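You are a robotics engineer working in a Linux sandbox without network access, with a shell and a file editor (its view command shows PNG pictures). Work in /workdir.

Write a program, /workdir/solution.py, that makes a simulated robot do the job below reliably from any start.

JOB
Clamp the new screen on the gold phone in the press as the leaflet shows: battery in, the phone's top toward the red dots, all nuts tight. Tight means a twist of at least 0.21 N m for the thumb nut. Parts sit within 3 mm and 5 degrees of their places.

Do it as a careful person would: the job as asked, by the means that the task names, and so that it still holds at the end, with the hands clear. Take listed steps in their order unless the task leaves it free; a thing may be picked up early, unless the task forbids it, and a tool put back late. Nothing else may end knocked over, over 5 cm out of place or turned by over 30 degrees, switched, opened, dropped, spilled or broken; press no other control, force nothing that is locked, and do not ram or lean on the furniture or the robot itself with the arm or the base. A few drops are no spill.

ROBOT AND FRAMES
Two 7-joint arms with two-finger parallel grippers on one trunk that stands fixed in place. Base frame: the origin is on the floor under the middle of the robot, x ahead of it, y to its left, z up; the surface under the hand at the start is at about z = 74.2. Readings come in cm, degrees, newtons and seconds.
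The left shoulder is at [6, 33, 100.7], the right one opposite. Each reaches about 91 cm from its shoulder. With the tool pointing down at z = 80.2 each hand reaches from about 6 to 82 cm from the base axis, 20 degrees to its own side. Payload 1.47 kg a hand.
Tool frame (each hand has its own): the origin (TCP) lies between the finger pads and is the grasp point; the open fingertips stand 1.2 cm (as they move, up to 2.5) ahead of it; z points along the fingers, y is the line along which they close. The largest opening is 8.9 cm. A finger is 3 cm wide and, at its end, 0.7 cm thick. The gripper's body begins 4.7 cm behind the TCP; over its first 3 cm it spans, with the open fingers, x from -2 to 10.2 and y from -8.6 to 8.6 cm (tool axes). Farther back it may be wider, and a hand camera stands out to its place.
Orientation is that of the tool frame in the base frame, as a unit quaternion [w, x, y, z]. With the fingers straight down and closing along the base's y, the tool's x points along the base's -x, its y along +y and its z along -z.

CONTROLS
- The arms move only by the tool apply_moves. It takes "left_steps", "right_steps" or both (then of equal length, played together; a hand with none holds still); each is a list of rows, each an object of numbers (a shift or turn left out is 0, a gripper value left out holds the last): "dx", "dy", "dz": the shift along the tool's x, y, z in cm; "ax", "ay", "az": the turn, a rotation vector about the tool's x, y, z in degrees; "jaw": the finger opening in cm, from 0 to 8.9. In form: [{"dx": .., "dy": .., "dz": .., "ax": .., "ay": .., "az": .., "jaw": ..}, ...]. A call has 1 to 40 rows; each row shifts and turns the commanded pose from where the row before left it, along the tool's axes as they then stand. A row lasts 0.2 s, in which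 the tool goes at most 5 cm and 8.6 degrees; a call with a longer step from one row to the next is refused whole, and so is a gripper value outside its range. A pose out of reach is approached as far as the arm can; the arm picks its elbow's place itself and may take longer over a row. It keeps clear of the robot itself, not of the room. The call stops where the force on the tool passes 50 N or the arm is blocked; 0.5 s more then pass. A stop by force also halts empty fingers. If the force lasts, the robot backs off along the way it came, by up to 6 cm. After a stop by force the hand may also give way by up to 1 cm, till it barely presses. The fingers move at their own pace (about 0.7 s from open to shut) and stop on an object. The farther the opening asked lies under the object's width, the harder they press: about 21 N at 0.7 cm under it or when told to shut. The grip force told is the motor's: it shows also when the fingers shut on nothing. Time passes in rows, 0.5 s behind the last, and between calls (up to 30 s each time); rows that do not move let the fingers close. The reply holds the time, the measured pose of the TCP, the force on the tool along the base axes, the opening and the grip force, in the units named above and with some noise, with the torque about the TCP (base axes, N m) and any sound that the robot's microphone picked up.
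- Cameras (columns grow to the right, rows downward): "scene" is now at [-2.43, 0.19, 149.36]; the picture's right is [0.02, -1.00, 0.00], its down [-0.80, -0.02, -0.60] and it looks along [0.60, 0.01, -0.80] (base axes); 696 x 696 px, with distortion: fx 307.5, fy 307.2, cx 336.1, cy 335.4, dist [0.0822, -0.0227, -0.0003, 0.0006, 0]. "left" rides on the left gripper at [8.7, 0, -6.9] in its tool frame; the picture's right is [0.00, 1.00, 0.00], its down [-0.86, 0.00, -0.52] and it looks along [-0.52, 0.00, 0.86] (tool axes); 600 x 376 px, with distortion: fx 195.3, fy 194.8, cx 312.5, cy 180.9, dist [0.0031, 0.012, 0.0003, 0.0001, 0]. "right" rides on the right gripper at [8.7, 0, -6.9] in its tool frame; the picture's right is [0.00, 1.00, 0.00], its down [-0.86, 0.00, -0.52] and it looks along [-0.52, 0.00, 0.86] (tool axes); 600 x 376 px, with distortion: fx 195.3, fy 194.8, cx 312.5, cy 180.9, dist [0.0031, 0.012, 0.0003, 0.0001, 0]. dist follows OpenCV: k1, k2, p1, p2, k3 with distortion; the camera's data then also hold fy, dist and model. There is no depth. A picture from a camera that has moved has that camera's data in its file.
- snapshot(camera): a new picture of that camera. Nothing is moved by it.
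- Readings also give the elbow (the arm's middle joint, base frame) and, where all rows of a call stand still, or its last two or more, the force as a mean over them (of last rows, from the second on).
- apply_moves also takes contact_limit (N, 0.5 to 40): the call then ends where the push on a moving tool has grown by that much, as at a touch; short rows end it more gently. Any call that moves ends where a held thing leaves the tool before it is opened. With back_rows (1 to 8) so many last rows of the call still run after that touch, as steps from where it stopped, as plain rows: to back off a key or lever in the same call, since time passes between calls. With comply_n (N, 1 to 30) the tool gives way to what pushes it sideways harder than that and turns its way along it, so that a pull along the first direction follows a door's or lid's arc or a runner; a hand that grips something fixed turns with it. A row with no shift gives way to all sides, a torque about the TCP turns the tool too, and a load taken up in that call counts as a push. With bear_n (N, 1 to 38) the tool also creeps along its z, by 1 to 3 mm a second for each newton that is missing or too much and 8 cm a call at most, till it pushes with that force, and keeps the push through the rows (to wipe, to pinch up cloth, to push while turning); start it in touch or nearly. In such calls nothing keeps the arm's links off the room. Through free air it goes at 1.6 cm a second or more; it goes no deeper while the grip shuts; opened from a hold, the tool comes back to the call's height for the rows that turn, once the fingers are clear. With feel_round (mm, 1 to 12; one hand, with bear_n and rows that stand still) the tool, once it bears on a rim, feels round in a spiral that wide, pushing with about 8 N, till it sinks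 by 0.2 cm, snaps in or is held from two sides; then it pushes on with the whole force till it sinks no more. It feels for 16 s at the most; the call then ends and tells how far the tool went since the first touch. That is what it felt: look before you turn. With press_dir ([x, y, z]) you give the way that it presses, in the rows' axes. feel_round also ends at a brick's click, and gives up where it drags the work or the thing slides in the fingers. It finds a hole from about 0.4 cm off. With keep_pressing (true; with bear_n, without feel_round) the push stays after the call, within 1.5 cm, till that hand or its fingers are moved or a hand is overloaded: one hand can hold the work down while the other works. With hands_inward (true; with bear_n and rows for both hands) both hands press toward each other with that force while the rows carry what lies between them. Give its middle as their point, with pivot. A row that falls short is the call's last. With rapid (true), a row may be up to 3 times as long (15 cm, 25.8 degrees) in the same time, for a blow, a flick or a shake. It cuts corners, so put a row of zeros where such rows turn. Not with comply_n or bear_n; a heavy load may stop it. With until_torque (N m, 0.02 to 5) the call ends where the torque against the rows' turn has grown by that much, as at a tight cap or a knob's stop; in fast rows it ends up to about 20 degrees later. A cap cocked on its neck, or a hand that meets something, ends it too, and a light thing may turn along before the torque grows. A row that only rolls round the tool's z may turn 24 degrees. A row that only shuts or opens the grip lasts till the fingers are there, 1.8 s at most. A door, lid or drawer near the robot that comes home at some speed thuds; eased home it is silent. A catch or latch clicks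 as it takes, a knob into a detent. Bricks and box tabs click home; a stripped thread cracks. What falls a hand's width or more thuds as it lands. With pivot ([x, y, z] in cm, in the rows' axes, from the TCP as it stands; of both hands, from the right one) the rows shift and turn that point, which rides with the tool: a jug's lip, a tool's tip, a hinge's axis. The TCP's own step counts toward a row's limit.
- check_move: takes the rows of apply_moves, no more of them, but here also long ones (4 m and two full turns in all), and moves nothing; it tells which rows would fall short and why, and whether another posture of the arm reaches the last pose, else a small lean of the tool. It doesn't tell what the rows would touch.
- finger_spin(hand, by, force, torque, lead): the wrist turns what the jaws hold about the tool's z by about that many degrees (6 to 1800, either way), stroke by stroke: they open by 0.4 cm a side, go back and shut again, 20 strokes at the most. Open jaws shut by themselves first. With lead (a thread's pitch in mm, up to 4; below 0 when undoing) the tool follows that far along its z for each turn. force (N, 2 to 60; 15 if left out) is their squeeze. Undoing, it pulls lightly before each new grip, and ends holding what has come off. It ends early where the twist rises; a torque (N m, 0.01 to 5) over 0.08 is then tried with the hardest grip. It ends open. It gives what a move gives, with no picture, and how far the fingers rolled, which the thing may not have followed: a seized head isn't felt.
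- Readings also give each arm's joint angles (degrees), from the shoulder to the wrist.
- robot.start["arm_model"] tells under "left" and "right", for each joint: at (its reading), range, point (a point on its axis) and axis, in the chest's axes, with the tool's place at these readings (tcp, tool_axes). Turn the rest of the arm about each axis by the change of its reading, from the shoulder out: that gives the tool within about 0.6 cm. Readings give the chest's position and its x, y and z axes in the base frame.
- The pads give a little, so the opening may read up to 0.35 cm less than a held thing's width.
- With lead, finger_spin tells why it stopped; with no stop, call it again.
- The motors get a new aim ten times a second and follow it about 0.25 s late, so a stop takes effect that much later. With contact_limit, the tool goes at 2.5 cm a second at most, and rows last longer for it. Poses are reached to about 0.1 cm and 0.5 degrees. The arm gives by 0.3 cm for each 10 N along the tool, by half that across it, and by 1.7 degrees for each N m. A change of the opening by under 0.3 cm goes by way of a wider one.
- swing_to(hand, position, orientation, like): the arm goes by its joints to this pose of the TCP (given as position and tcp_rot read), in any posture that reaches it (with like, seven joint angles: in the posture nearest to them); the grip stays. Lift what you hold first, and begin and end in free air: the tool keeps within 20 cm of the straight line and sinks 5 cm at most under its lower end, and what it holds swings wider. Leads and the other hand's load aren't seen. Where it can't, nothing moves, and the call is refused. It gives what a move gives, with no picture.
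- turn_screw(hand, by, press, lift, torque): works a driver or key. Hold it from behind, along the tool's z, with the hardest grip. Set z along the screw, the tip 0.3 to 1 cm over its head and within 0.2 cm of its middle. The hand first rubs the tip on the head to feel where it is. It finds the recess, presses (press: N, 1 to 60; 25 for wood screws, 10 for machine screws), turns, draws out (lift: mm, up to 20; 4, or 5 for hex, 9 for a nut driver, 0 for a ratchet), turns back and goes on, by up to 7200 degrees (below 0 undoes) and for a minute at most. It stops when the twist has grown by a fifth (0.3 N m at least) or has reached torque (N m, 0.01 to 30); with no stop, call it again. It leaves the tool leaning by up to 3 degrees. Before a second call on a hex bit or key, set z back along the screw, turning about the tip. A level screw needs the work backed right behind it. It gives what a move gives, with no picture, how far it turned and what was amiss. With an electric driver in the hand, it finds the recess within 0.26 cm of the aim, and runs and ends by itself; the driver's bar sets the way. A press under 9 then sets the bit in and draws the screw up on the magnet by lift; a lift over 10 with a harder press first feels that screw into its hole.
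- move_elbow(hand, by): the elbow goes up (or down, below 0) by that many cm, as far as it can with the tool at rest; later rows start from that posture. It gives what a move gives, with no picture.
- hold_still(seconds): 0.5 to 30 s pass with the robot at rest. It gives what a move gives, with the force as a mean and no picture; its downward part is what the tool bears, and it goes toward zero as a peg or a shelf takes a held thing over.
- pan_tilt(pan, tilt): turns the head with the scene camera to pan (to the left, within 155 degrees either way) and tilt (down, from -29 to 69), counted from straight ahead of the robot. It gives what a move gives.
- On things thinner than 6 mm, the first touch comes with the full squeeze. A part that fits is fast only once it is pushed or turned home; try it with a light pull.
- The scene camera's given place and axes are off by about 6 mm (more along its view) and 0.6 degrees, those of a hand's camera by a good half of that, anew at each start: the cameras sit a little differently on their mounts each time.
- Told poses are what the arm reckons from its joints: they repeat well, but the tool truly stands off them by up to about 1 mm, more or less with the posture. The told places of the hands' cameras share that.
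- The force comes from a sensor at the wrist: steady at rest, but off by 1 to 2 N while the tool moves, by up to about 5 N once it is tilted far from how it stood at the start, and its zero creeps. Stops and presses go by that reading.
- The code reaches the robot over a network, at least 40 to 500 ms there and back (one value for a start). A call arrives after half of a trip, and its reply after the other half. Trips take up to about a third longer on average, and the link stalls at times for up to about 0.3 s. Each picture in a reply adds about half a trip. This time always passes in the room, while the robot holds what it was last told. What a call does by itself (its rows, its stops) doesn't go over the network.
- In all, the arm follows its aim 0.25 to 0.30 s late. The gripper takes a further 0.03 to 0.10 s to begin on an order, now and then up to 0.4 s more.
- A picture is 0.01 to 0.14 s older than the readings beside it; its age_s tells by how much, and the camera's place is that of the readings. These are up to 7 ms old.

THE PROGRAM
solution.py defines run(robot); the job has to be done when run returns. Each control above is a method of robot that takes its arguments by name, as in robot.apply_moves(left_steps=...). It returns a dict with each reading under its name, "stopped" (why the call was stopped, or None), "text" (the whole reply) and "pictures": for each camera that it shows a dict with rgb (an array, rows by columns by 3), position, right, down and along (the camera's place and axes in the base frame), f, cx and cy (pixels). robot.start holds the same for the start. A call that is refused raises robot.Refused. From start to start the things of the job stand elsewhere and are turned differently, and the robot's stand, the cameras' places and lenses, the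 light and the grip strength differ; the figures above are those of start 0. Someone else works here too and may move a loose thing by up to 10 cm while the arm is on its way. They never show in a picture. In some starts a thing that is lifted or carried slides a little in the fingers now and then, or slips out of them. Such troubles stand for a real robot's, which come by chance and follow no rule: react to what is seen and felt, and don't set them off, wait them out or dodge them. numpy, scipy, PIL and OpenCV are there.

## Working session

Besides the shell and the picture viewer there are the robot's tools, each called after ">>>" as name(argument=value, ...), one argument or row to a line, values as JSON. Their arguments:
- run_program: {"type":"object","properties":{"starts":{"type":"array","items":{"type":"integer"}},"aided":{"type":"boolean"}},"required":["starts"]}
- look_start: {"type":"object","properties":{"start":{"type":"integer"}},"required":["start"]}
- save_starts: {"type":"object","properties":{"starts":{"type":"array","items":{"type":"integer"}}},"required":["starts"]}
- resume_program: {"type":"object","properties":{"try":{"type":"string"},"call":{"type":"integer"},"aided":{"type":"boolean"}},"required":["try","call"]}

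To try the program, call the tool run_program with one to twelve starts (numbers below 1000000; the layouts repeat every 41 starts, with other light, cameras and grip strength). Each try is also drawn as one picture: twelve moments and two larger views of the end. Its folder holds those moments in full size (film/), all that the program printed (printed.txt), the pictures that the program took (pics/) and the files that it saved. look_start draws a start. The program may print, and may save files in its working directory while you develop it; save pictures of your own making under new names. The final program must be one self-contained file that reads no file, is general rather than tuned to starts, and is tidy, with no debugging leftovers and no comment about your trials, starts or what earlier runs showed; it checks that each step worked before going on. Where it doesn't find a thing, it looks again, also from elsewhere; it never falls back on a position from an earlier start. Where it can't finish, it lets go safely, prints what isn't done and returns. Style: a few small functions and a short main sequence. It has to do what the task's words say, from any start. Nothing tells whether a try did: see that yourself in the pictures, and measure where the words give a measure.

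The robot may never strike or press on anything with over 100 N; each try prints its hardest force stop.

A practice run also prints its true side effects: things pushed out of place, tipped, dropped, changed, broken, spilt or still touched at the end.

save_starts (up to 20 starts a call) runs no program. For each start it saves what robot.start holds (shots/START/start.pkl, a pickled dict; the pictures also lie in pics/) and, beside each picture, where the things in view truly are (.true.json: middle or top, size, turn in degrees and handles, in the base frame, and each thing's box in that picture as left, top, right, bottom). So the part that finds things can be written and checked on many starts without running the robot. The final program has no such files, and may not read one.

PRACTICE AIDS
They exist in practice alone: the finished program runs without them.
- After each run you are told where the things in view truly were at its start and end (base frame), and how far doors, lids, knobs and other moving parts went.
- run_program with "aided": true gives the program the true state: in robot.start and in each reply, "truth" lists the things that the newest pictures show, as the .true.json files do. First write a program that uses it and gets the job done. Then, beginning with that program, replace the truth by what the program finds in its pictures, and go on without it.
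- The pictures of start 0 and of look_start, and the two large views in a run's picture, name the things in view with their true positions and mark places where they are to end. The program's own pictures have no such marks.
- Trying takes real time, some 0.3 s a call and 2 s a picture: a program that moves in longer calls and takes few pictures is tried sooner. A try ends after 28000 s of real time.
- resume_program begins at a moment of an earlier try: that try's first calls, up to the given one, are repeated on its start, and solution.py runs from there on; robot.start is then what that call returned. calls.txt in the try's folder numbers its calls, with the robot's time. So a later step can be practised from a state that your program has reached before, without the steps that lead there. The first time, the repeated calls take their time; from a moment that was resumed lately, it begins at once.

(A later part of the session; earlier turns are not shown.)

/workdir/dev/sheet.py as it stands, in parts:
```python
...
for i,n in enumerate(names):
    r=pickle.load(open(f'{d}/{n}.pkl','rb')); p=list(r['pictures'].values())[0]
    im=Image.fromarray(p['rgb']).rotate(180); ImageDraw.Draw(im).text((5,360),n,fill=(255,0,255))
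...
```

View /workdir/ov.png

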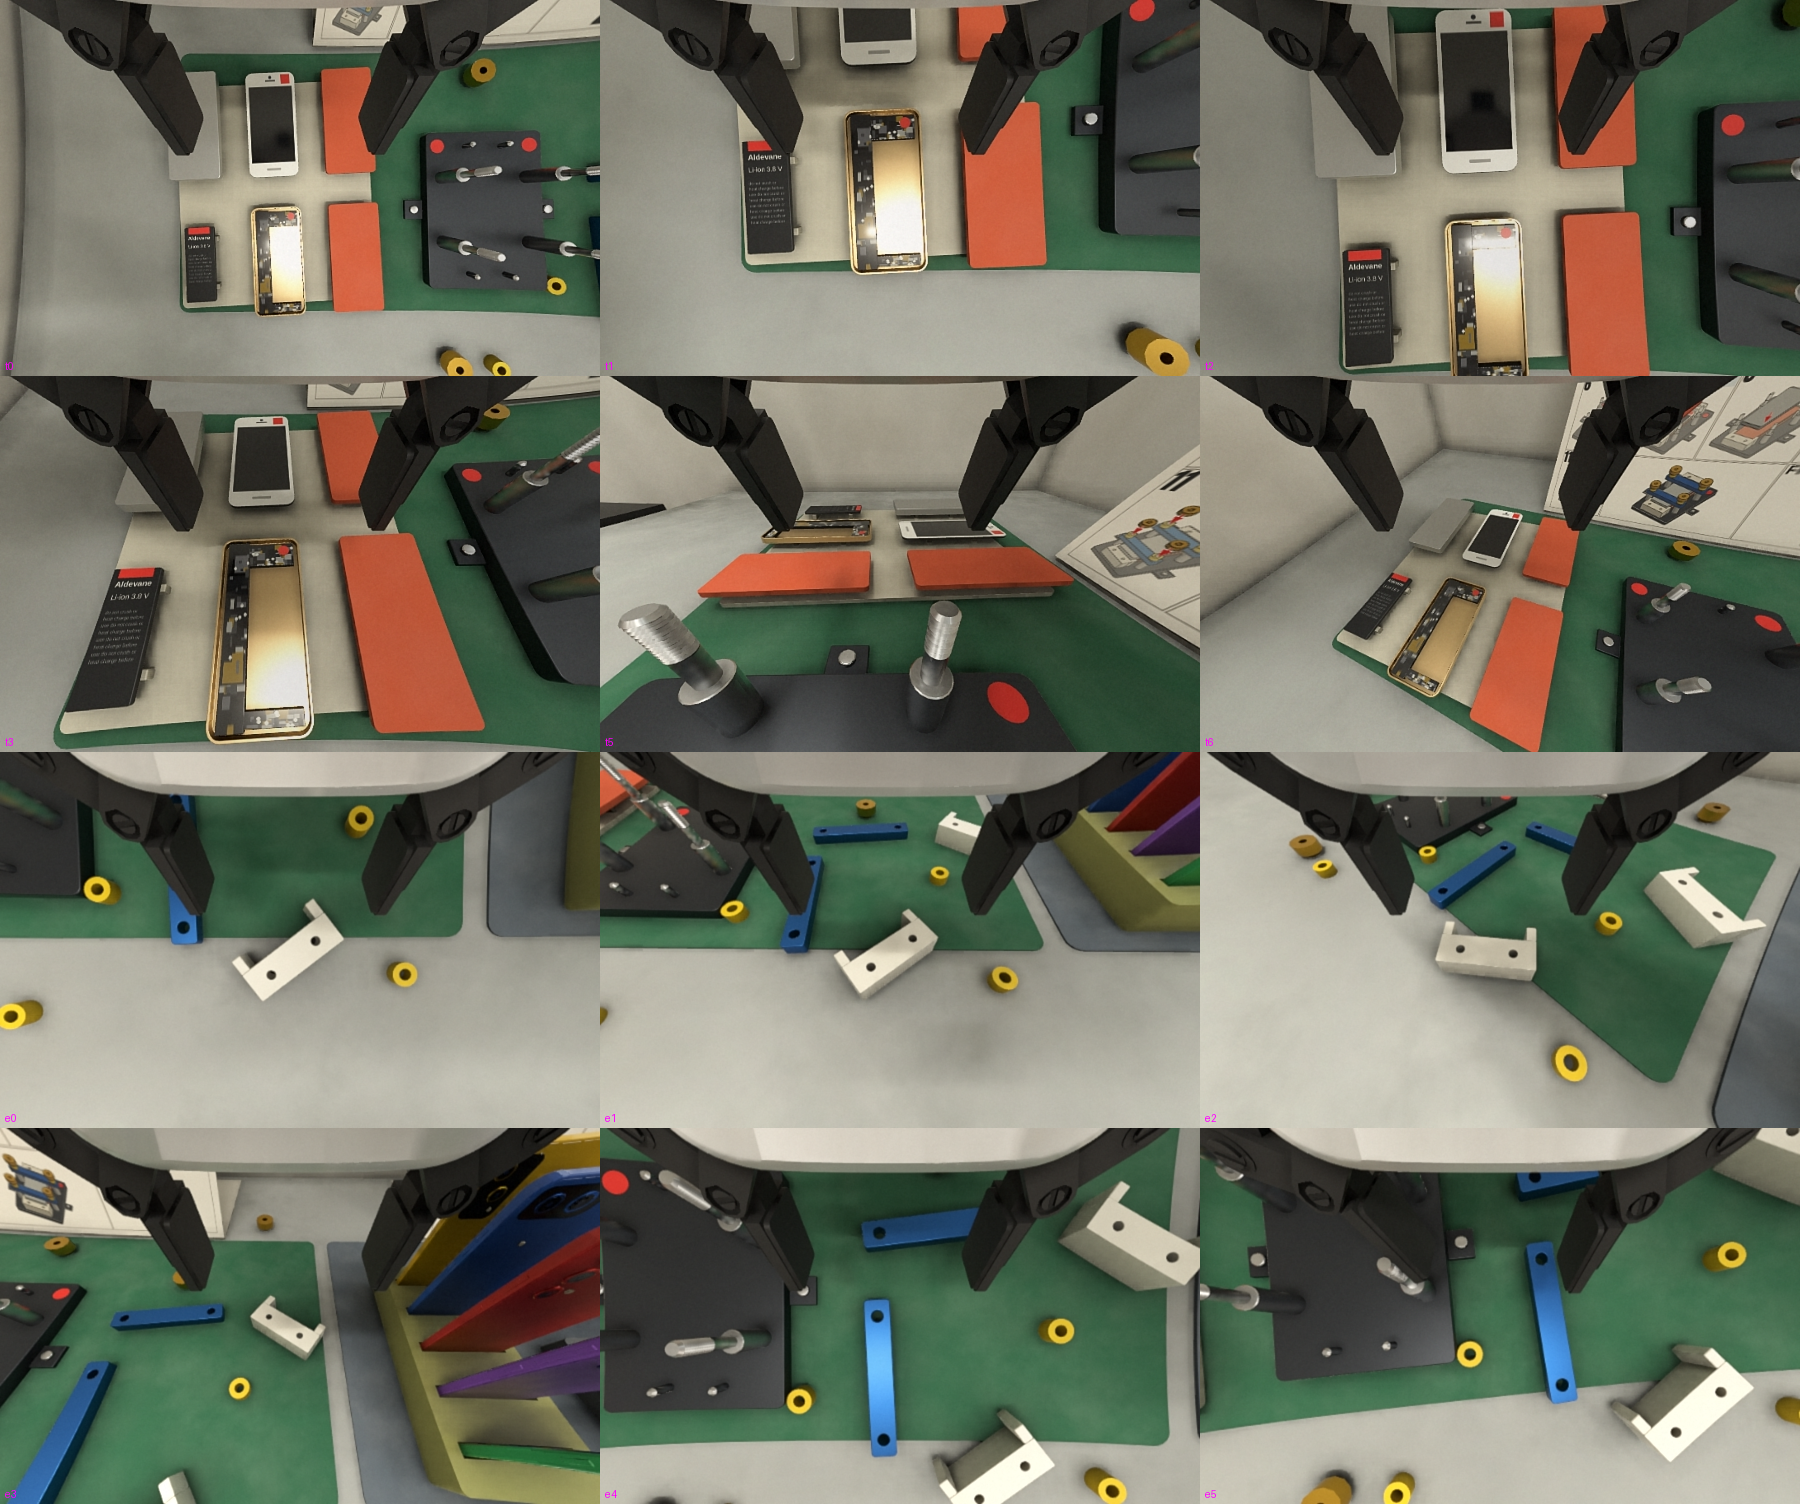

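```bash
cd /workdir; cat > dev/stat.py <<'EOF'
import json,pickle,numpy as np
for i in range(20):
    T=json.load(open(f'shots/{i}/pics/000_scene.true.json'))['things']
    s=pickle.load(open(f'shots/{i}/start.pkl','rb'))
    ph=[t for t in T if t['name']=='open phone'][0]
    far=[(t['name'][:6],t['centre'][:2],round(float(np.hypot(t['centre'][0]-6,t['centre'][1]+33)),1)) for t in T if t['name'] in('thumb nut','rubber buffer','clamp bar','end stop') and (np.hypot(t['centre'][0]-6,t['centre'][1]+33)>69 or t['centre'][1]>5 or t['centre'][1]<-42 or t['centre'][0]<36)]
    print(i,ph['centre'],ph['yaw'],min(t['foot_top_z'][0] for t in T),[t['tilt'] for t in T if t['tilt']],s['left_position'],s['right_position'],s['chest position'],s['head pan, tilt'],[round(s['pictures'][c]['f']) for c in ('scene','left','right')],s['pictures']['left']['rgb'].shape,'\n    ',far)
EOF
python3 dev/stat.py
cat > dev/crop.py <<'EOF'
import sys,pickle,cv2,numpy as np
# usage: crop.py file.pkl x0 y0 x1 y1 scale [out]
r=pickle.load(open(sys.argv[1],'rb')); p=list(r['pictures'].values())[0]
x0,y0,x1,y1,s=map(int,sys.argv[2:7])
im=cv2.resize(p['rgb'][y0:y1,x0:x1],None,fx=s,fy=s,interpolation=cv2.INTER_CUBIC)[:,:,::-1].copy()
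for x in range((x0+9)//10*10,x1,10):
    X=int((x-x0+.5)*s); cv2.line(im,(X,0),(X,8),(255,0,255),1)
    if x%20==0: cv2.putText(im,str(x),(X-12,20),0,.4,(255,0,255))
for y in range((y0+9)//10*10,y1,10):
    Y=int((y-y0+.5)*s); cv2.line(im,(0,Y),(8,Y),(255,0,255),1)
    if y%20==0: cv2.putText(im,str(y),(10,Y+4),0,.4,(255,0,255))
cv2.imwrite(sys.argv[7] if len(sys.argv)>7 else 'ov.png',im)
EOF
python3 dev/crop.py runs/005_start0/p3.pkl 220 70 430 250 6 ov.png; python3 dev/crop.py runs/005_start0/t5.pkl 160 0 600 180 4 ov2.png
```

```text
0 [52.3, 28.8, 75.8] -88.0 74.0 [3] [42.41, 18.57, 105.9] [43.66, -15.24, 106.45] [0.02, 0.01, 100.7] [1.4, 52.9] [308, 195, 195] (376, 600, 3) 
     [('thumb ', [81.6, -24.0], 76.1), ('thumb ', [74.4, 4.6], 78.1)]
1 [51.4, 25.1, 75.8] -93.0 73.9 [1, 9] [43.64, 15.43, 106.51] [35.01, -17.61, 109.81] [0.01, 0.01, 100.7] [0.3, 51.6] [296, 195, 195] (376, 600, 3) 
     [('rubber', [74.8, -23.3], 69.5), ('thumb ', [73.8, -7.4], 72.5)]
2 [54.7, 26.3, 75.7] -99.0 74.0 [] [44.59, 12.48, 103.68] [48.1, -33.68, 103.83] [-0.0, 0.03, 100.69] [3.7, 54.8] [272, 195, 195] (376, 600, 3) 
     [('clamp ', [74.8, -9.5], 72.7), ('rubber', [35.2, -26.5], 29.9)]
3 [54.7, 20.4, 75.8] -92.0 73.9 [2, 12] [50.16, 8.95, 103.86] [41.91, -28.55, 111.89] [0.0, 0.01, 100.69] [-5.7, 51.4] [272, 195, 195] (376, 600, 3) 
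     [('clamp ', [77.6, -46.5], 72.9), ('rubber', [83.5, -32.4], 77.5), ('thumb ', [35.6, -14.8], 34.7), ('thumb ', [65.2, -44.4], 60.3)]
4 [44.4, 24.6, 75.7] -67.0 74.0 [] [43.04, 17.07, 102.56] [42.93, -17.31, 106.16] [0.01, -0.0, 100.7] [4.6, 54.1] [273, 195, 195] (376, 600, 3) 
     [('clamp ', [35.9, -15.0], 34.9), ('rubber', [72.5, 1.2], 74.8), ('thumb ', [74.3, -8.5], 72.6)]
5 [48.9, 23.9, 75.7] -79.0 74.0 [2] [44.1, 13.96, 106.03] [41.7, -20.03, 101.66] [-0.02, 0.01, 100.7] [-0.8, 45.7] [321, 195, 195] (376, 600, 3) 
     [('rubber', [84.4, -31.3], 78.4), ('rubber', [52.3, 7.9], 61.8), ('rubber', [79.7, -13.2], 76.3)]
6 [41.3, 38.6, 75.7] -83.0 74.0 [] [39.05, 24.91, 109.98] [45.13, -10.3, 102.13] [0.0, -0.01, 100.69] [14.3, 57.5] [270, 195, 195] (376, 600, 3) 
     [('clamp ', [66.3, 2.6], 70.0), ('clamp ', [27.9, 0.3], 39.9), ('rubber', [41.3, 9.9], 55.6)]
7 [44.8, 22.9, 75.7] -90.0 74.0 [] [42.27, 18.72, 105.1] [42.26, -18.91, 106.28] [0.0, 0.01, 100.7] [-1.9, 44.3] [282, 195, 195] (376, 600, 3) 
     [('thumb ', [70.5, -4.5], 70.5)]
8 [51.5, 24.7, 75.8] -66.0 73.9 [8] [37.87, 10.02, 107.61] [39.0, -24.92, 104.95] [0.02, -0.0, 100.7] [2.8, 53.2] [291, 195, 195] (376, 600, 3) 
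     [('clamp ', [78.7, -34.2], 72.7), ('thumb ', [71.1, -3.6], 71.4), ('thumb ', [76.7, -4.0], 76.4)]
9 [46.0, 29.2, 75.7] -77.0 74.0 [] [36.0, 15.47, 110.54] [33.8, -61.9, 104.09] [0.0, 0.01, 100.69] [7.2, 52.3] [327, 195, 195] (376, 600, 3) 
     [('end st', [86.5, -25.6], 80.8), ('clamp ', [69.5, -3.5], 70.0), ('rubber', [37.4, 6.4], 50.4), ('rubber', [77.5, -23.3], 72.2)]
10 [48.0, 40.0, 75.7] -114.0 74.0 [2, 2, 7] [36.0, 15.47, 108.67] [44.56, -20.66, 106.0] [-0.01, -0.0, 100.68] [3.8, 51.4] [304, 195, 195] (376, 600, 3) 
     [('end st', [42.6, 13.4], 59.1), ('rubber', [75.2, -28.2], 69.4)]
11 [52.1, 26.0, 75.8] -81.0 74.0 [7] [43.87, 14.75, 101.34] [35.77, -16.05, 111.06] [-0.01, 0.0, 100.7] [1.8, 54.3] [356, 195, 195] (376, 600, 3) 
     [('clamp ', [78.1, -30.1], 72.2)]
12 [45.3, 30.9, 75.7] -80.0 74.0 [2, 2] [41.52, 20.46, 106.99] [42.45, -18.42, 106.27] [-0.0, 0.0, 100.7] [3.8, 54.7] [279, 195, 195] (376, 600, 3) 
     [('clamp ', [78.7, -20.7], 73.7), ('rubber', [41.4, 5.7], 52.4), ('rubber', [88.8, -18.7], 84.0), ('thumb ', [71.8, 6.5], 76.7)]
13 [52.6, 23.7, 75.9] -81.0 74.0 [] [45.75, 7.25, 101.21] [43.18, -23.9, 106.06] [0.01, -0.01, 100.68] [0.1, 55.8] [286, 195, 195] (376, 600, 3) 
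     [('clamp ', [85.5, -30.3], 79.5), ('rubber', [74.3, -9.5], 72.2), ('rubber', [34.0, -11.7], 35.2)]
14 [50.8, 32.1, 75.8] -95.0 73.9 [12] [42.41, 18.39, 102.74] [45.2, -10.05, 101.82] [0.01, 0.01, 100.71] [0.5, 59.9] [272, 195, 195] (376, 600, 3) 
     [('end st', [71.0, 8.1], 76.9), ('clamp ', [40.9, 9.7], 55.1), ('rubber', [73.7, -0.9], 74.9), ('thumb ', [78.7, -34.1], 72.7)]
15 [53.6, 32.2, 75.7] -88.0 73.9 [9] [42.71, 17.87, 103.36] [42.81, -17.62, 106.1] [0.0, 0.01, 100.68] [6.3, 52.7] [272, 195, 195] (376, 600, 3) 
     [('end st', [81.7, -15.5], 77.7), ('rubber', [45.3, 6.7], 55.9), ('rubber', [74.8, 6.7], 79.4), ('rubber', [75.7, -28.5], 69.8), ('thumb ', [77.4, -9.4], 75.2)]
16 [57.1, 31.6, 75.8] -104.0 74.0 [] [44.93, 11.01, 103.04] [39.75, -23.67, 109.36] [0.01, -0.0, 100.69] [4.1, 53.7] [280, 195, 195] (376, 600, 3) 
     [('rubber', [78.9, -21.3], 73.8), ('thumb ', [76.5, -12.3], 73.5)]
17 [52.9, 33.2, 75.8] -107.0 74.0 [1] [43.71, 15.04, 105.87] [44.86, -29.55, 103.72] [0.01, -0.0, 100.71] [5.4, 50.2] [342, 195, 195] (376, 600, 3) 
     [('clamp ', [79.5, -20.5], 74.6), ('rubber', [79.5, -25.3], 73.9), ('thumb ', [73.4, -2.2], 74.1), ('thumb ', [72.8, -10.9], 70.4)]
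18 [53.5, 31.0, 75.8] -96.0 74.0 [] [43.11, 16.85, 103.59] [43.96, -24.84, 110.4] [-0.01, -0.0, 100.7] [-1.1, 60.7] [316, 195, 195] (376, 600, 3) 
     [('rubber', [71.1, 0.6], 73.3), ('rubber', [47.8, 5.4], 56.8), ('thumb ', [34.2, -8.3], 37.5)]
19 [47.9, 30.2, 75.8] -109.0 74.0 [] [44.66, 12.14, 104.94] [43.09, -16.88, 101.8] [-0.01, 0.01, 100.72] [0.6, 45.2] [357, 195, 195] (376, 600, 3) 
     [('rubber', [71.3, -3.8], 71.5), ('rubber', [86.6, -21.8], 81.4)]
```

View /workdir/ov.png

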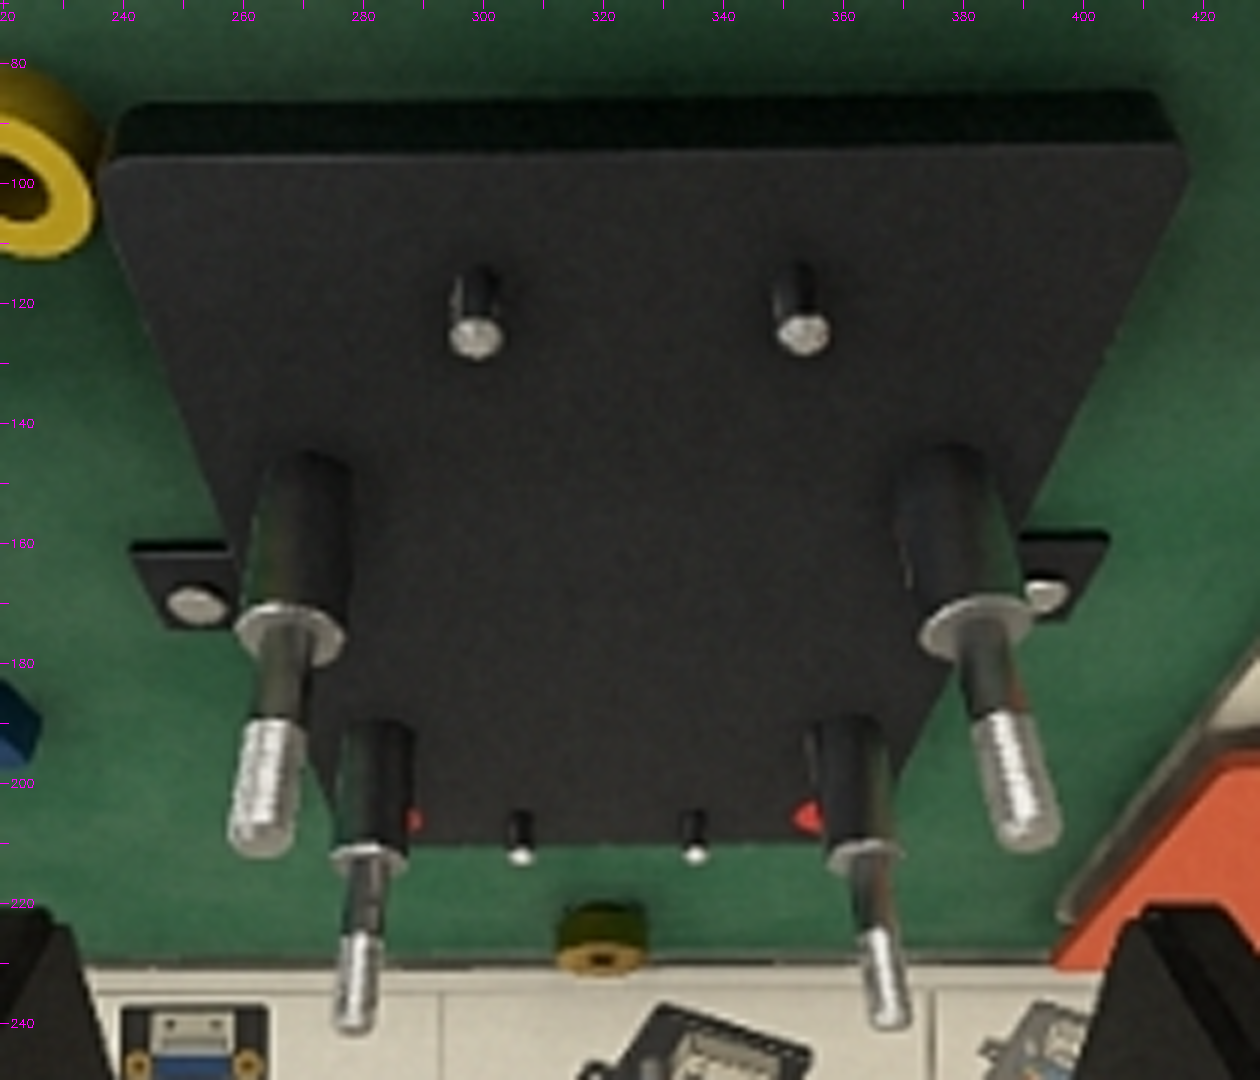

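View /workdir/ov2.png

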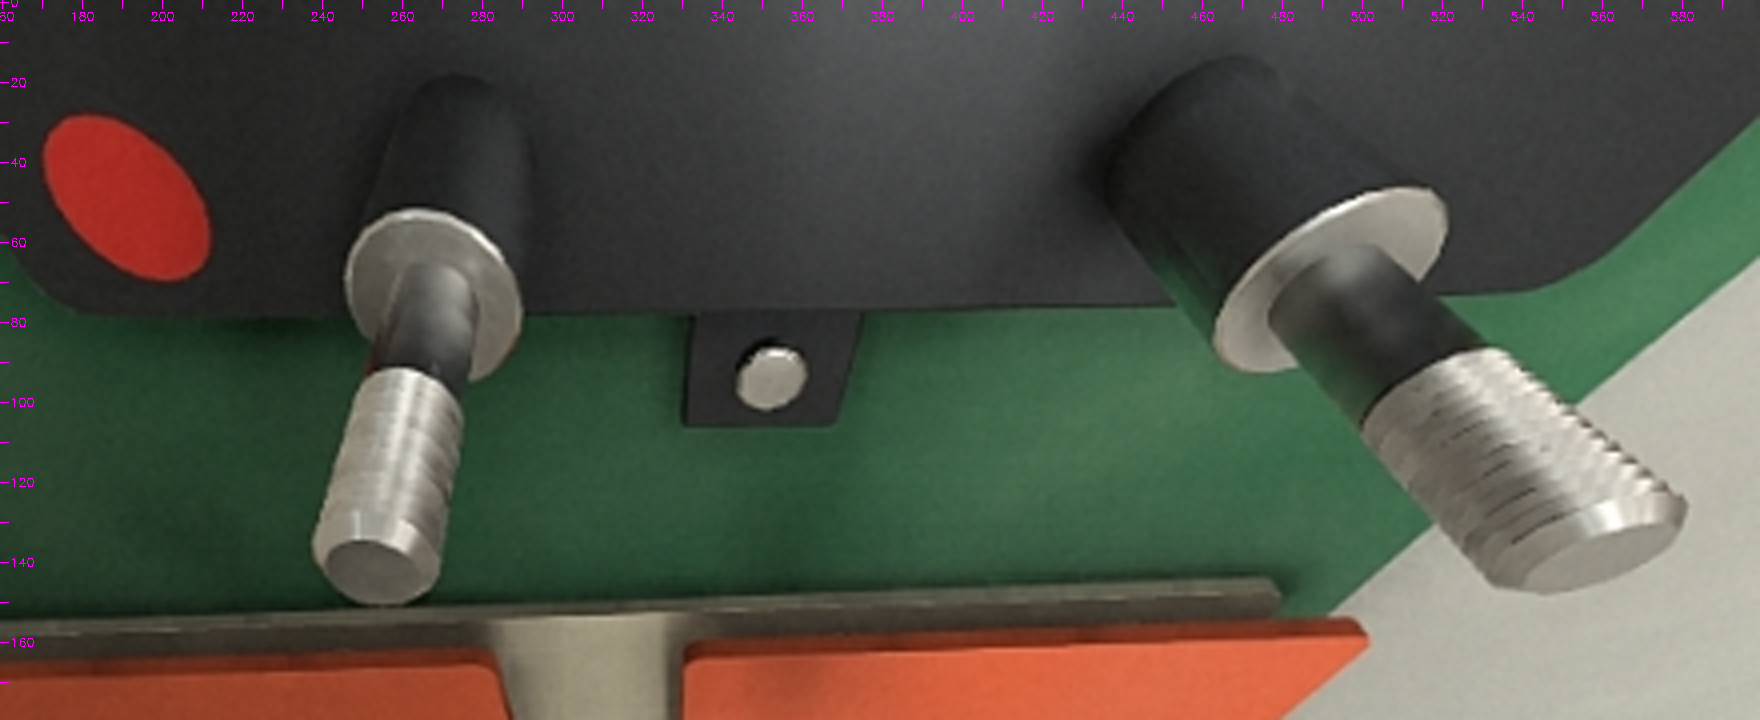

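```bash
cd /workdir; rm dev/stat.py; cat > dev/v0.py <<'EOF'
import numpy as np, cv2, pickle
from scipy.spatial.transform import Rotation as Rot
from scipy.optimize import least_squares
from scipy.ndimage import map_coordinates
def load(f):
    r=pickle.load(open(f,'rb')); p=dict(list(r['pictures'].values())[0]); p['r']=r; return p
def campose(p,c=np.zeros(6)):
    R=np.stack([p['right'],p['down'],p['along']],1)
    u,_,vt=np.linalg.svd(R); R=u@vt
    return p['position']+R@c[:3], R@Rot.from_rotvec(c[3:]).as_matrix()
def proj(p,X,c=np.zeros(6)):
    o,R=campose(p,c); Y=(np.atleast_2d(X)-o)@R
    x,y=Y[:,0]/Y[:,2],Y[:,1]/Y[:,2]; k1,k2,p1,p2,k3=p['dist']; r2=x*x+y*y
    g=1+r2*(k1+r2*(k2+r2*k3))
    return np.stack([p['f']*(x*g+2*p1*x*y+p2*(r2+2*x*x))+p['cx'],p['fy']*(y*g+p1*(r2+2*y*y)+2*p2*x*y)+p['cy']],1)
def rays(p,uv,c=np.zeros(6)):
    K=np.array([[p['f'],0,p['cx']],[0,p['fy'],p['cy']],[0,0,1.]])
    n=cv2.undistortPoints(np.array(uv,float).reshape(-1,1,2),K,np.array(p['dist'],float)).reshape(-1,2)
    o,R=campose(p,c); return o,np.c_[n,np.ones(len(n))]@R.T
def onz(p,uv,z,c=np.zeros(6)):
    o,d=rays(p,uv,c); return o+d*((z-o[2])/d[:,2:3])
EOF
cat > dev/m1.py <<'EOF'
import sys; sys.path.insert(0,'dev')
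from v0 import *
np.set_printoptions(precision=2,suppress=True)
D='runs/005_start0/'
p=load(D+'p3.pkl')
# crude: pixel picks from the zoom
def px(X,Y): return [220+X/6-.5,70+Y/6-.5]
for n,uv,z in [('pin',px(476,338),76.4),('pin',px(803,333),76.4),('pin',px(521,856),76.4),('pin',px(695,854),76.4),('sh',px(290,636),78),('sh',px(978,630),78),('sh',px(370,857),78),('sh',px(864,856),78),('top',px(261,843),81.3),('top',px(1029,838),81.3),('top',px(354,1027),81.3),('top',px(890,1022),81.3),('c',px(95,162),75.4),('c',px(1200,143),75.4)]:
    print(n,onz(p,[uv],z))
for n in ['p0','p2','p4','p5','p8','p9','p10','t0','t5']:
    p=load(D+n+'.pkl'); im=p['rgb'].astype(float)
    m=((im[...,0]>2.8*im[...,1])&(im[...,0]>90)).astype(np.uint8)
    k,l,st,ce=cv2.connectedComponentsWithStats(m)
    print(n,[(st[i,4],onz(p,[ce[i]],75.4)[0,:2]) for i in range(1,k) if 30<st[i,4]<1500])
EOF
python3 dev/m1.py
```

```text
pin [[50.31  2.78 76.4 ]]
pin [[50.25  6.94 76.4 ]]
pin [[65.89  2.9  76.4 ]]
pin [[65.82  7.04 76.4 ]]
sh [[54.61 -0.22 78.  ]]
sh [[54.52 10.09 78.  ]]
sh [[62.46 -0.08 78.  ]]
sh [[62.5  10.09 78.  ]]
top [[54.85 -0.25 81.3 ]]
top [[54.79 10.19 81.3 ]]
top [[63.12 -0.2  81.3 ]]
top [[62.92 10.19 81.3 ]]
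c [[48.49 -1.69 75.4 ]]
c [[48.32 11.39 75.4 ]]
p0 [(np.int32(82), array([55.59, 40.36])), (np.int32(72), array([65.94, -0.35])), (np.int32(74), array([65.9 , 10.37]))]
p2 [(np.int32(36), array([66.04, -0.13])), (np.int32(63), array([65.92, 10.38]))]
p4 [(np.int32(93), array([66.12, 10.39])), (np.int32(50), array([66.19, -0.48]))]
p5 [(np.int32(127), array([66.18, 10.25])), (np.int32(58), array([66.25, -0.57]))]
p8 [(np.int32(52), array([65.86, 10.35]))]
p9 [(np.int32(90), array([65.59, -0.51])), (np.int32(52), array([65.54, 10.26]))]
p10 [(np.int32(165), array([65.54, -0.8 ])), (np.int32(71), array([65.45,  9.94]))]
t0 [(np.int32(71), array([55.53, 38.93])), (np.int32(92), array([65.9 ,  9.64])), (np.int32(107), array([65.95, -0.93])), (np.int32(52), array([74.44, 28.41]))]
t5 [(np.int32(1090), array([65.63,  9.31]))]
```

```bash
cd /workdir; cat >> dev/v0.py <<'EOF'

def circle(c,r,n=24):
    a=np.arange(n)*2*np.pi/n
    N=np.c_[np.cos(a),np.sin(a),0*a]
    return np.array(c)+r*N,N
def seg(a,b,N,n=12):
    t=np.linspace(0,1,n)[:,None]; return np.array(a)*(1-t)+np.array(b)*t,np.tile(np.array(N,float),(n,1))
def place(X,pose):
    c,s=np.cos(pose[3]),np.sin(pose[3]); R=np.array([[c,-s,0],[s,c,0],[0,0,1]]); return X@R.T+pose[:3],R
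def search(p,ch,X,N,c,rng,sign=1,T=None):
    "edge where ch falls (sign=1) going outward along N"
    uv=proj(p,X,c)
    if T is None: T=np.cross([0,0,1.],N)
    t=proj(p,X+.01*T,c)-uv; n=np.c_[t[:,1],-t[:,0]]; n/=np.linalg.norm(n,axis=1)[:,None]+1e-12
    n*=np.sign(np.sum(n*(proj(p,X+.01*N,c)-uv),1))[:,None]
    s=np.arange(-rng-1,rng+1.01,.25)
    P=uv[:,None]+s[None,:,None]*n[:,None]
    v=map_coordinates(ch,[P[...,1],P[...,0]],order=3,mode='nearest')
    g=sign*(v[:,:-8]-v[:,8:]); s=s[4:-4]
    k=np.clip(g.argmax(1),1,len(s)-2); i=np.arange(len(k))
    a,b,d=g[i,k-1],g[i,k],g[i,k+1]
    off=s[k]+.25*np.clip(.5*(a-d)/(a-2*b+d-1e-9),-1,1)
    H,W=ch.shape
    ok=(k>1)&(k<len(s)-2)&(uv[:,0]>3)&(uv[:,0]<W-4)&(uv[:,1]>3)&(uv[:,1]<H-4)
    return uv+off[:,None]*n,n,b*ok
def overlay(p,uvs,box=None,s=4,out='ov.png',cols=None):
    im=p['rgb'][:,:,::-1]
    if box is None:
        a=np.vstack(uvs); box=[int(max(0,a[:,0].min()-12)),int(max(0,a[:,1].min()-12)),int(min(im.shape[1],a[:,0].max()+12)),int(min(im.shape[0],a[:,1].max()+12))]
    x0,y0,x1,y1=box
    im=cv2.resize(im[y0:y1,x0:x1],None,fx=s,fy=s,interpolation=cv2.INTER_CUBIC).copy()
    for j,uv in enumerate(uvs):
        col=(cols or [(255,0,255),(0,255,255),(255,255,0),(0,255,0)])[j%4]
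        for u,v in uv: cv2.circle(im,(int((u-x0+.5)*s),int((v-y0+.5)*s)),1,col,-1)
    if out: cv2.imwrite(out,im)
    return im
EOF
cat > dev/m2.py <<'EOF'
import sys; sys.path.insert(0,'dev')
from v0 import *
np.set_printoptions(precision=3,suppress=True)
D='runs/005_start0/'
names=['p0','p2','p3','p4','p5','p8','p9','p10','t0','t1','t2','t3','t5','t6']
P=[load(D+n+'.pkl') for n in names]
for p in P:
    im=p['rgb'].astype(float); p['ch']={'red':im[...,0]-im[...,1],'green':im[...,1]-im[...,0],'lum':im.mean(2)}
G=dict(dx=7.8,dy=5.3,dr=.8,L=9.7,W=6.6,sx=4,sy=5.1,sz=2.7,sr=.75,px=7.8,py=2.05,pz=1.0,pr=.27,tz=6.0,tr=.4,by=7.8,bz=-.5,br=.4)
keys=list(G)
def model(g):
    out=[]
    for s in (1,-1):
        out.append(('red',1,40,*circle([g['dx'],s*g['dy'],0],g['dr'])))
        out.append(('green',-1,12,*seg([-8.5,s*g['W'],0],[8.5,s*g['W'],0],[0,s,0],24)))
        out.append(('green',-1,12,*seg([s*g['L'],-5.5,0],[s*g['L'],5.5,0],[s,0,0],20)))
        out.append(('lum',1,50,*circle([0,s*g['by'],g['bz']],g['br'],12)))
        for t in (1,-1):
            out.append(('lum',1,40,*circle([t*g['sx'],s*g['sy'],g['sz']],g['sr'],20)))
            out.append(('lum',1,40,*circle([t*g['px'],s*g['py'],g['pz']],g['pr'],10)))
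            out.append(('lum',1,40,*circle([t*g['tx' if 'tx' in g else 'sx'],s*g['sy'],g['tz']],g['tr'],14)))
    return out
x=np.r_[58.1,4.8,75.3,0,np.zeros(6),[G[k] for k in keys]]
def unpack(x): return x[:4],x[4:10],dict(zip(keys,x[10:]))
for it,rng in enumerate([7,6,5,4,3,3,2,2,2,1.5,1.5]):
    pose,c,g=unpack(x); obs=[]
    for p in P:
        o,_=campose(p,c); L=[]
        for j,(chn,sg,th,X,N) in enumerate(model(g)):
            Xw,R=place(X,pose); Nw=N@R.T
            uv,n,w=search(p,p['ch'][chn],Xw,Nw,c,rng,sg)
            ok=w>th
            away=np.sum(Nw*(Xw-o),1)>0
            if chn=='green': ok&=away
            if abs(X[0,2]-g['tz'])<1e-6: ok&=away
            if it<3 and chn=='lum': ok&=False
            L.append((uv,n,ok))
        obs.append((np.vstack([l[0] for l in L]),np.vstack([l[1] for l in L]),np.concatenate([l[2] for l in L])))
    x0=x.copy()
    def res(x):
        pose,c,g=unpack(x); Xw,_=place(np.vstack([m[3] for m in model(g)]),pose)
        r=[np.sum((proj(p,Xw[ok],c)-uv[ok])*n[ok],1) for p,(uv,n,ok) in zip(P,obs)]
        return np.concatenate(r+[(x-x0)*.3])
    s=least_squares(res,x,loss='cauchy',f_scale=max(.3,rng/6)); x=s.x
    print(it,len(s.fun),np.median(abs(s.fun)),x[:10])
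pose,c,g=unpack(x); print({k:round(float(v),3) for k,v in g.items()}, np.degrees(c[3:]),np.degrees(pose[3]))
Xw,_=place(np.vstack([m[3] for m in model(g)]),pose)
for p,nm,(uv,n,ok) in zip(P,names,obs):
    r=np.sum((proj(p,Xw[ok],c)-uv[ok])*n[ok],1); print(nm,ok.sum(),np.median(abs(r)))
pickle.dump((pose,c,g),open('dev/m2.pkl','wb'))
overlay(P[2],[proj(P[2],Xw,c)],s=6); overlay(P[12],[proj(P[12],Xw,c)],box=[160,0,600,180],s=4,out='ov2.png')
EOF
python3 dev/m2.py
```

```text
0 1024 0.26850135443512535 [58.03   4.556 75.411 -0.001 -0.198  0.068  0.735  0.002 -0.008  0.007]
1 1110 0.1491049232419101 [58.025  4.556 75.426 -0.    -0.209  0.05   0.729  0.001 -0.007  0.006]
2 1089 0.1444722567656726 [58.025  4.555 75.427 -0.    -0.209  0.052  0.728  0.001 -0.007  0.006]
3 2315 0.2263269532558924 [58.033  4.55  75.422  0.    -0.216  0.03   0.736  0.001 -0.007  0.006]
4 2641 0.17975002635929602 [58.036  4.549 75.428 -0.    -0.225  0.03   0.726  0.    -0.007  0.006]
5 2655 0.17984667657664272 [58.035  4.548 75.426 -0.    -0.227  0.024  0.73   0.    -0.007  0.006]
6 2607 0.16738279502505995 [58.036  4.549 75.427 -0.    -0.227  0.025  0.729  0.    -0.007  0.006]
7 2603 0.16734626605802805 [58.036  4.549 75.427 -0.    -0.227  0.024  0.729  0.    -0.007  0.006]
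8 2603 0.1674793016089847 [58.036  4.549 75.427 -0.    -0.227  0.024  0.73   0.    -0.007  0.006]
9 2580 0.16374766572468435 [58.036  4.549 75.428 -0.    -0.227  0.024  0.729  0.    -0.007  0.006]
10 2580 0.16400314761840143 [58.036  4.549 75.428 -0.    -0.226  0.025  0.728  0.    -0.007  0.006]
{'dx': 7.613, 'dy': 5.209, 'dr': 0.805, 'L': 9.264, 'W': 6.461, 'sx': 3.802, 'sy': 4.81, 'sz': 2.849, 'sr': 0.752, 'px': 7.519, 'py': 2.011, 'pz': 1.022, 'pr': 0.286, 'tz': 6.105, 'tr': 0.321, 'by': 7.714, 'bz': -0.557, 'br': 0.469} [ 0.013 -0.388  0.348] -0.003953590474610008
p0 279 0.1791820593075826
p2 224 0.15747950385726245
p3 166 0.24087336363895084
p4 242 0.1306969137979795
p5 251 0.13463208867333654
p8 218 0.18250644179081607
p9 258 0.1620648750970278
p10 241 0.17693994280691544
t0 243 0.1803077382175779
t1 40 0.0671747705427532
t2 60 0.21970207577555106
t3 101 0.15011386000542837
t5 88 0.17758451712551748
t6 141 0.1263263499749835Traceback (most recent call last):
  File "/workdir/dev/m2.py", line 51, in <module>
    overlay(P[2],[proj(P[2],Xw,c)],s=6); overlay(P[12],[proj(P[12],Xw,c)],box=[160,0,600,180],s=4,out='ov2.png')
                                         ~~~~~~~^^^^^^^^^^^^^^^^^^^^^^^^^^^^^^^^^^^^^^^^^^^^^^^^^^^^^^^^^^^^^^^^
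  File "/workdir/dev/v0.py", line 55, in overlay
    for u,v in uv: cv2.circle(im,(int((u-x0+.5)*s),int((v-y0+.5)*s)),1,col,-1)
                   ~~~~~~~~~~^^^^^^^^^^^^^^^^^^^^^^^^^^^^^^^^^^^^^^^^^^^^^^^^^
cv2.error: OpenCV(4.12.0) :-1: error: (-5:Bad argument) in function 'circle'
> Overload resolution failed:
>  - Can't parse 'center'. Sequence item with index 0 has a wrong type
>  - Can't parse 'center'. Sequence item with index 0 has a wrong type
```

View /workdir/ov.png

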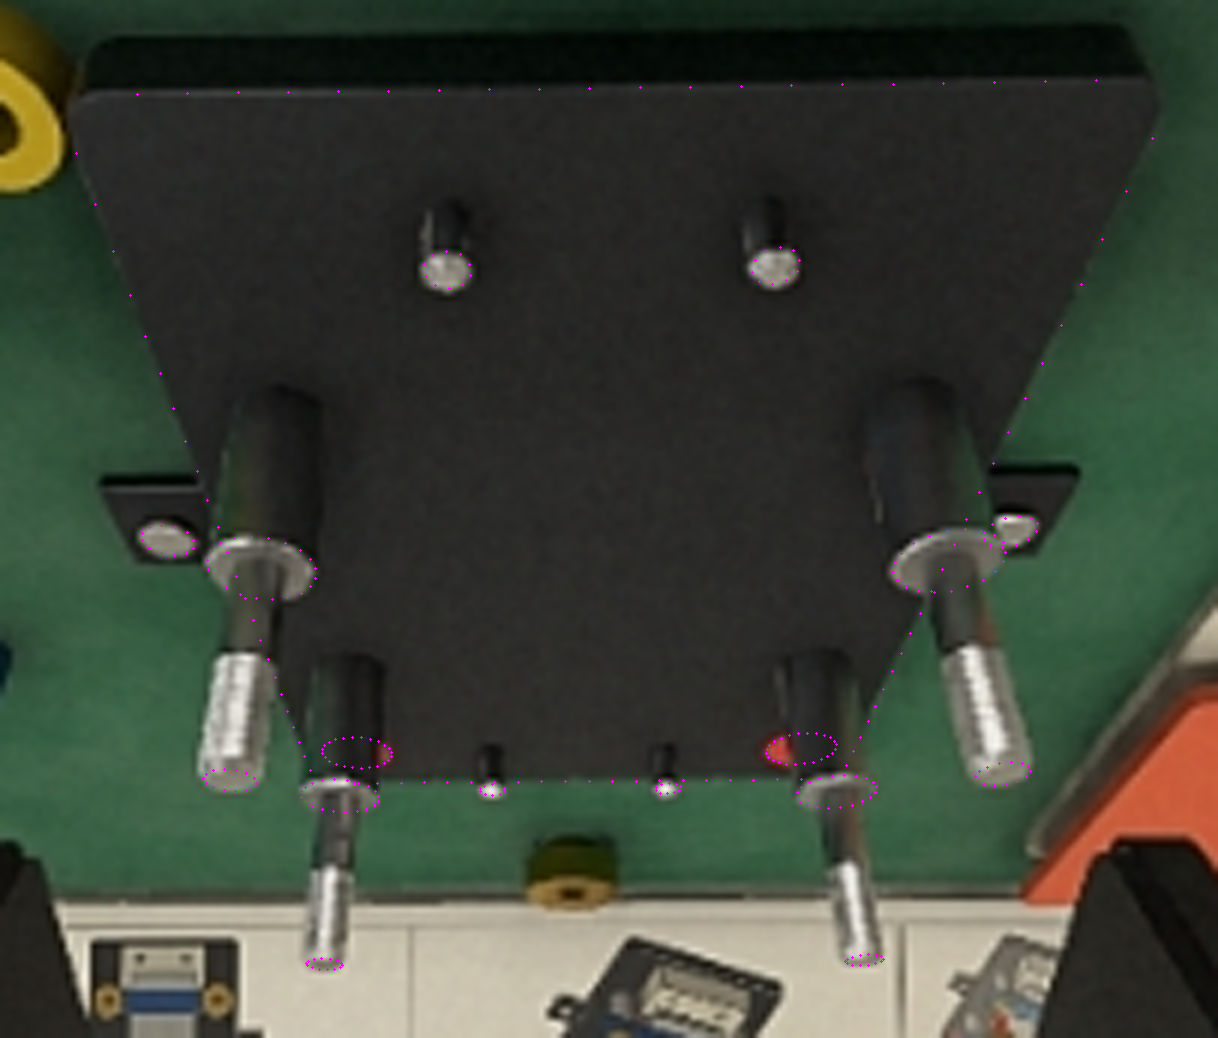

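View /workdir/ov2.png

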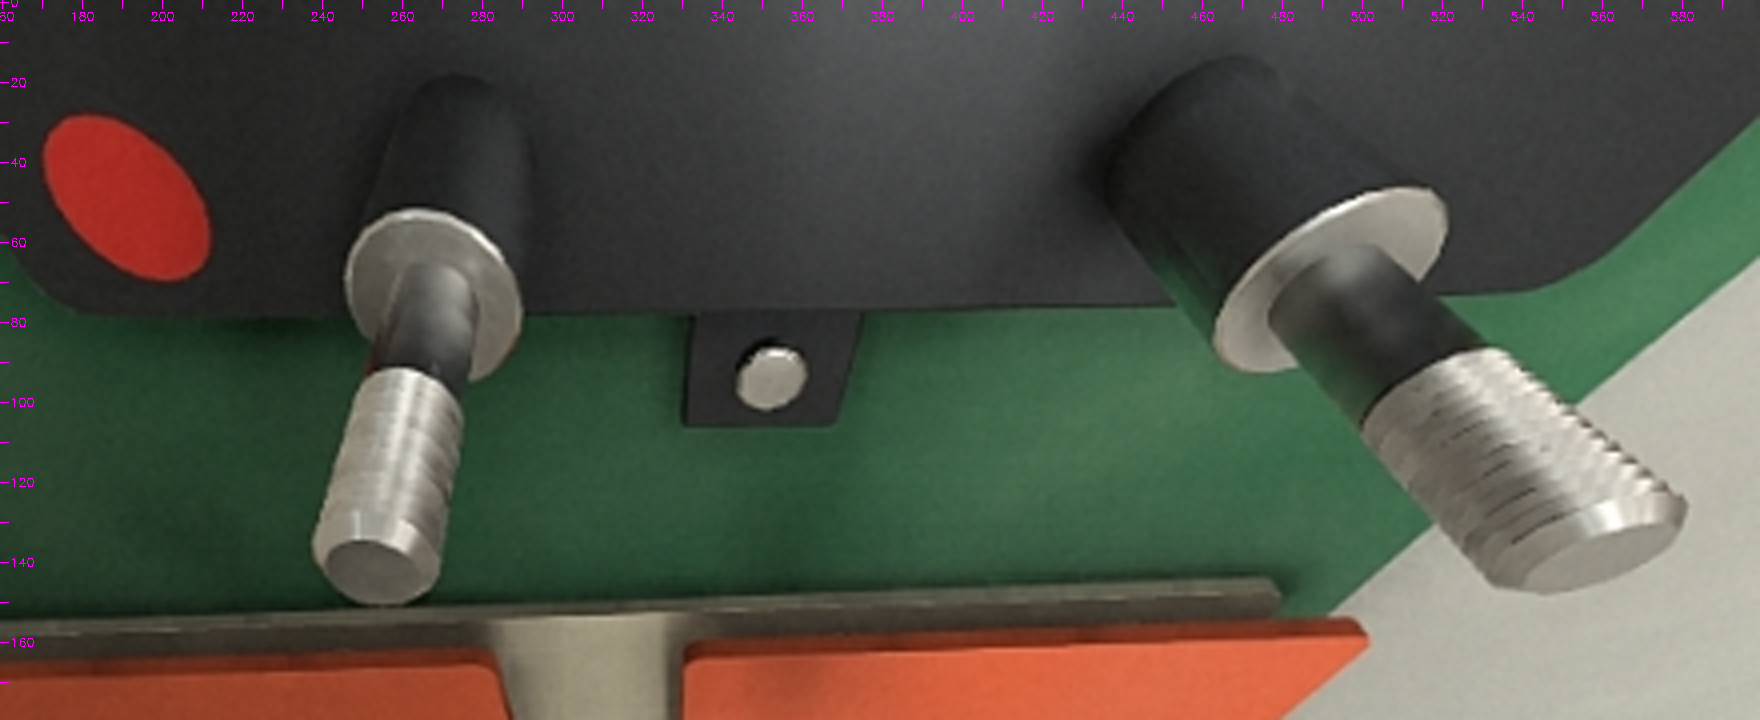

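```bash
cd /workdir; cat >> dev/v0.py <<'EOF'

def topview(p,x0,x1,y0,y1,z,res,c=np.zeros(6),yaw=0,org=(0,0)):
    xs=np.arange(x1,x0,-res); ys=np.arange(y1,y0,-res)
    Xg,Yg=np.meshgrid(xs,ys,indexing='ij')
    X,_=place(np.c_[Xg.ravel(),Yg.ravel(),np.zeros(Xg.size)],np.array([org[0],org[1],z,yaw]))
    uv=proj(p,X,c).reshape(*Xg.shape,2).astype(np.float32)
    return cv2.remap(p['rgb'],uv[...,0],uv[...,1],cv2.INTER_CUBIC)
EOF
cat > dev/m3.py <<'EOF'
import sys; sys.path.insert(0,'dev')
from v0 import *
ims=[]
for i in range(20):
    s=pickle.load(open(f'shots/{i}/start.pkl','rb'))
    im=topview(s['pictures']['scene'],20,100,-65,60,74.5,.28).copy()
    for x in range(20,101,20): cv2.line(im,(0,int((100-x)/.28)),(10,int((100-x)/.28)),(255,0,255))
    for y in range(-60,61,20): cv2.line(im,(int((60-y)/.28),0),(int((60-y)/.28),10),(255,0,255))
    cv2.putText(im,str(i),(5,25),0,.7,(255,0,255),2); ims.append(im)
cv2.imwrite('ov.png',np.vstack([np.hstack(ims[i:i+4]) for i in range(0,20,4)])[:,:,::-1])
EOF
python3 dev/m3.py
```

```text
(no output)
```

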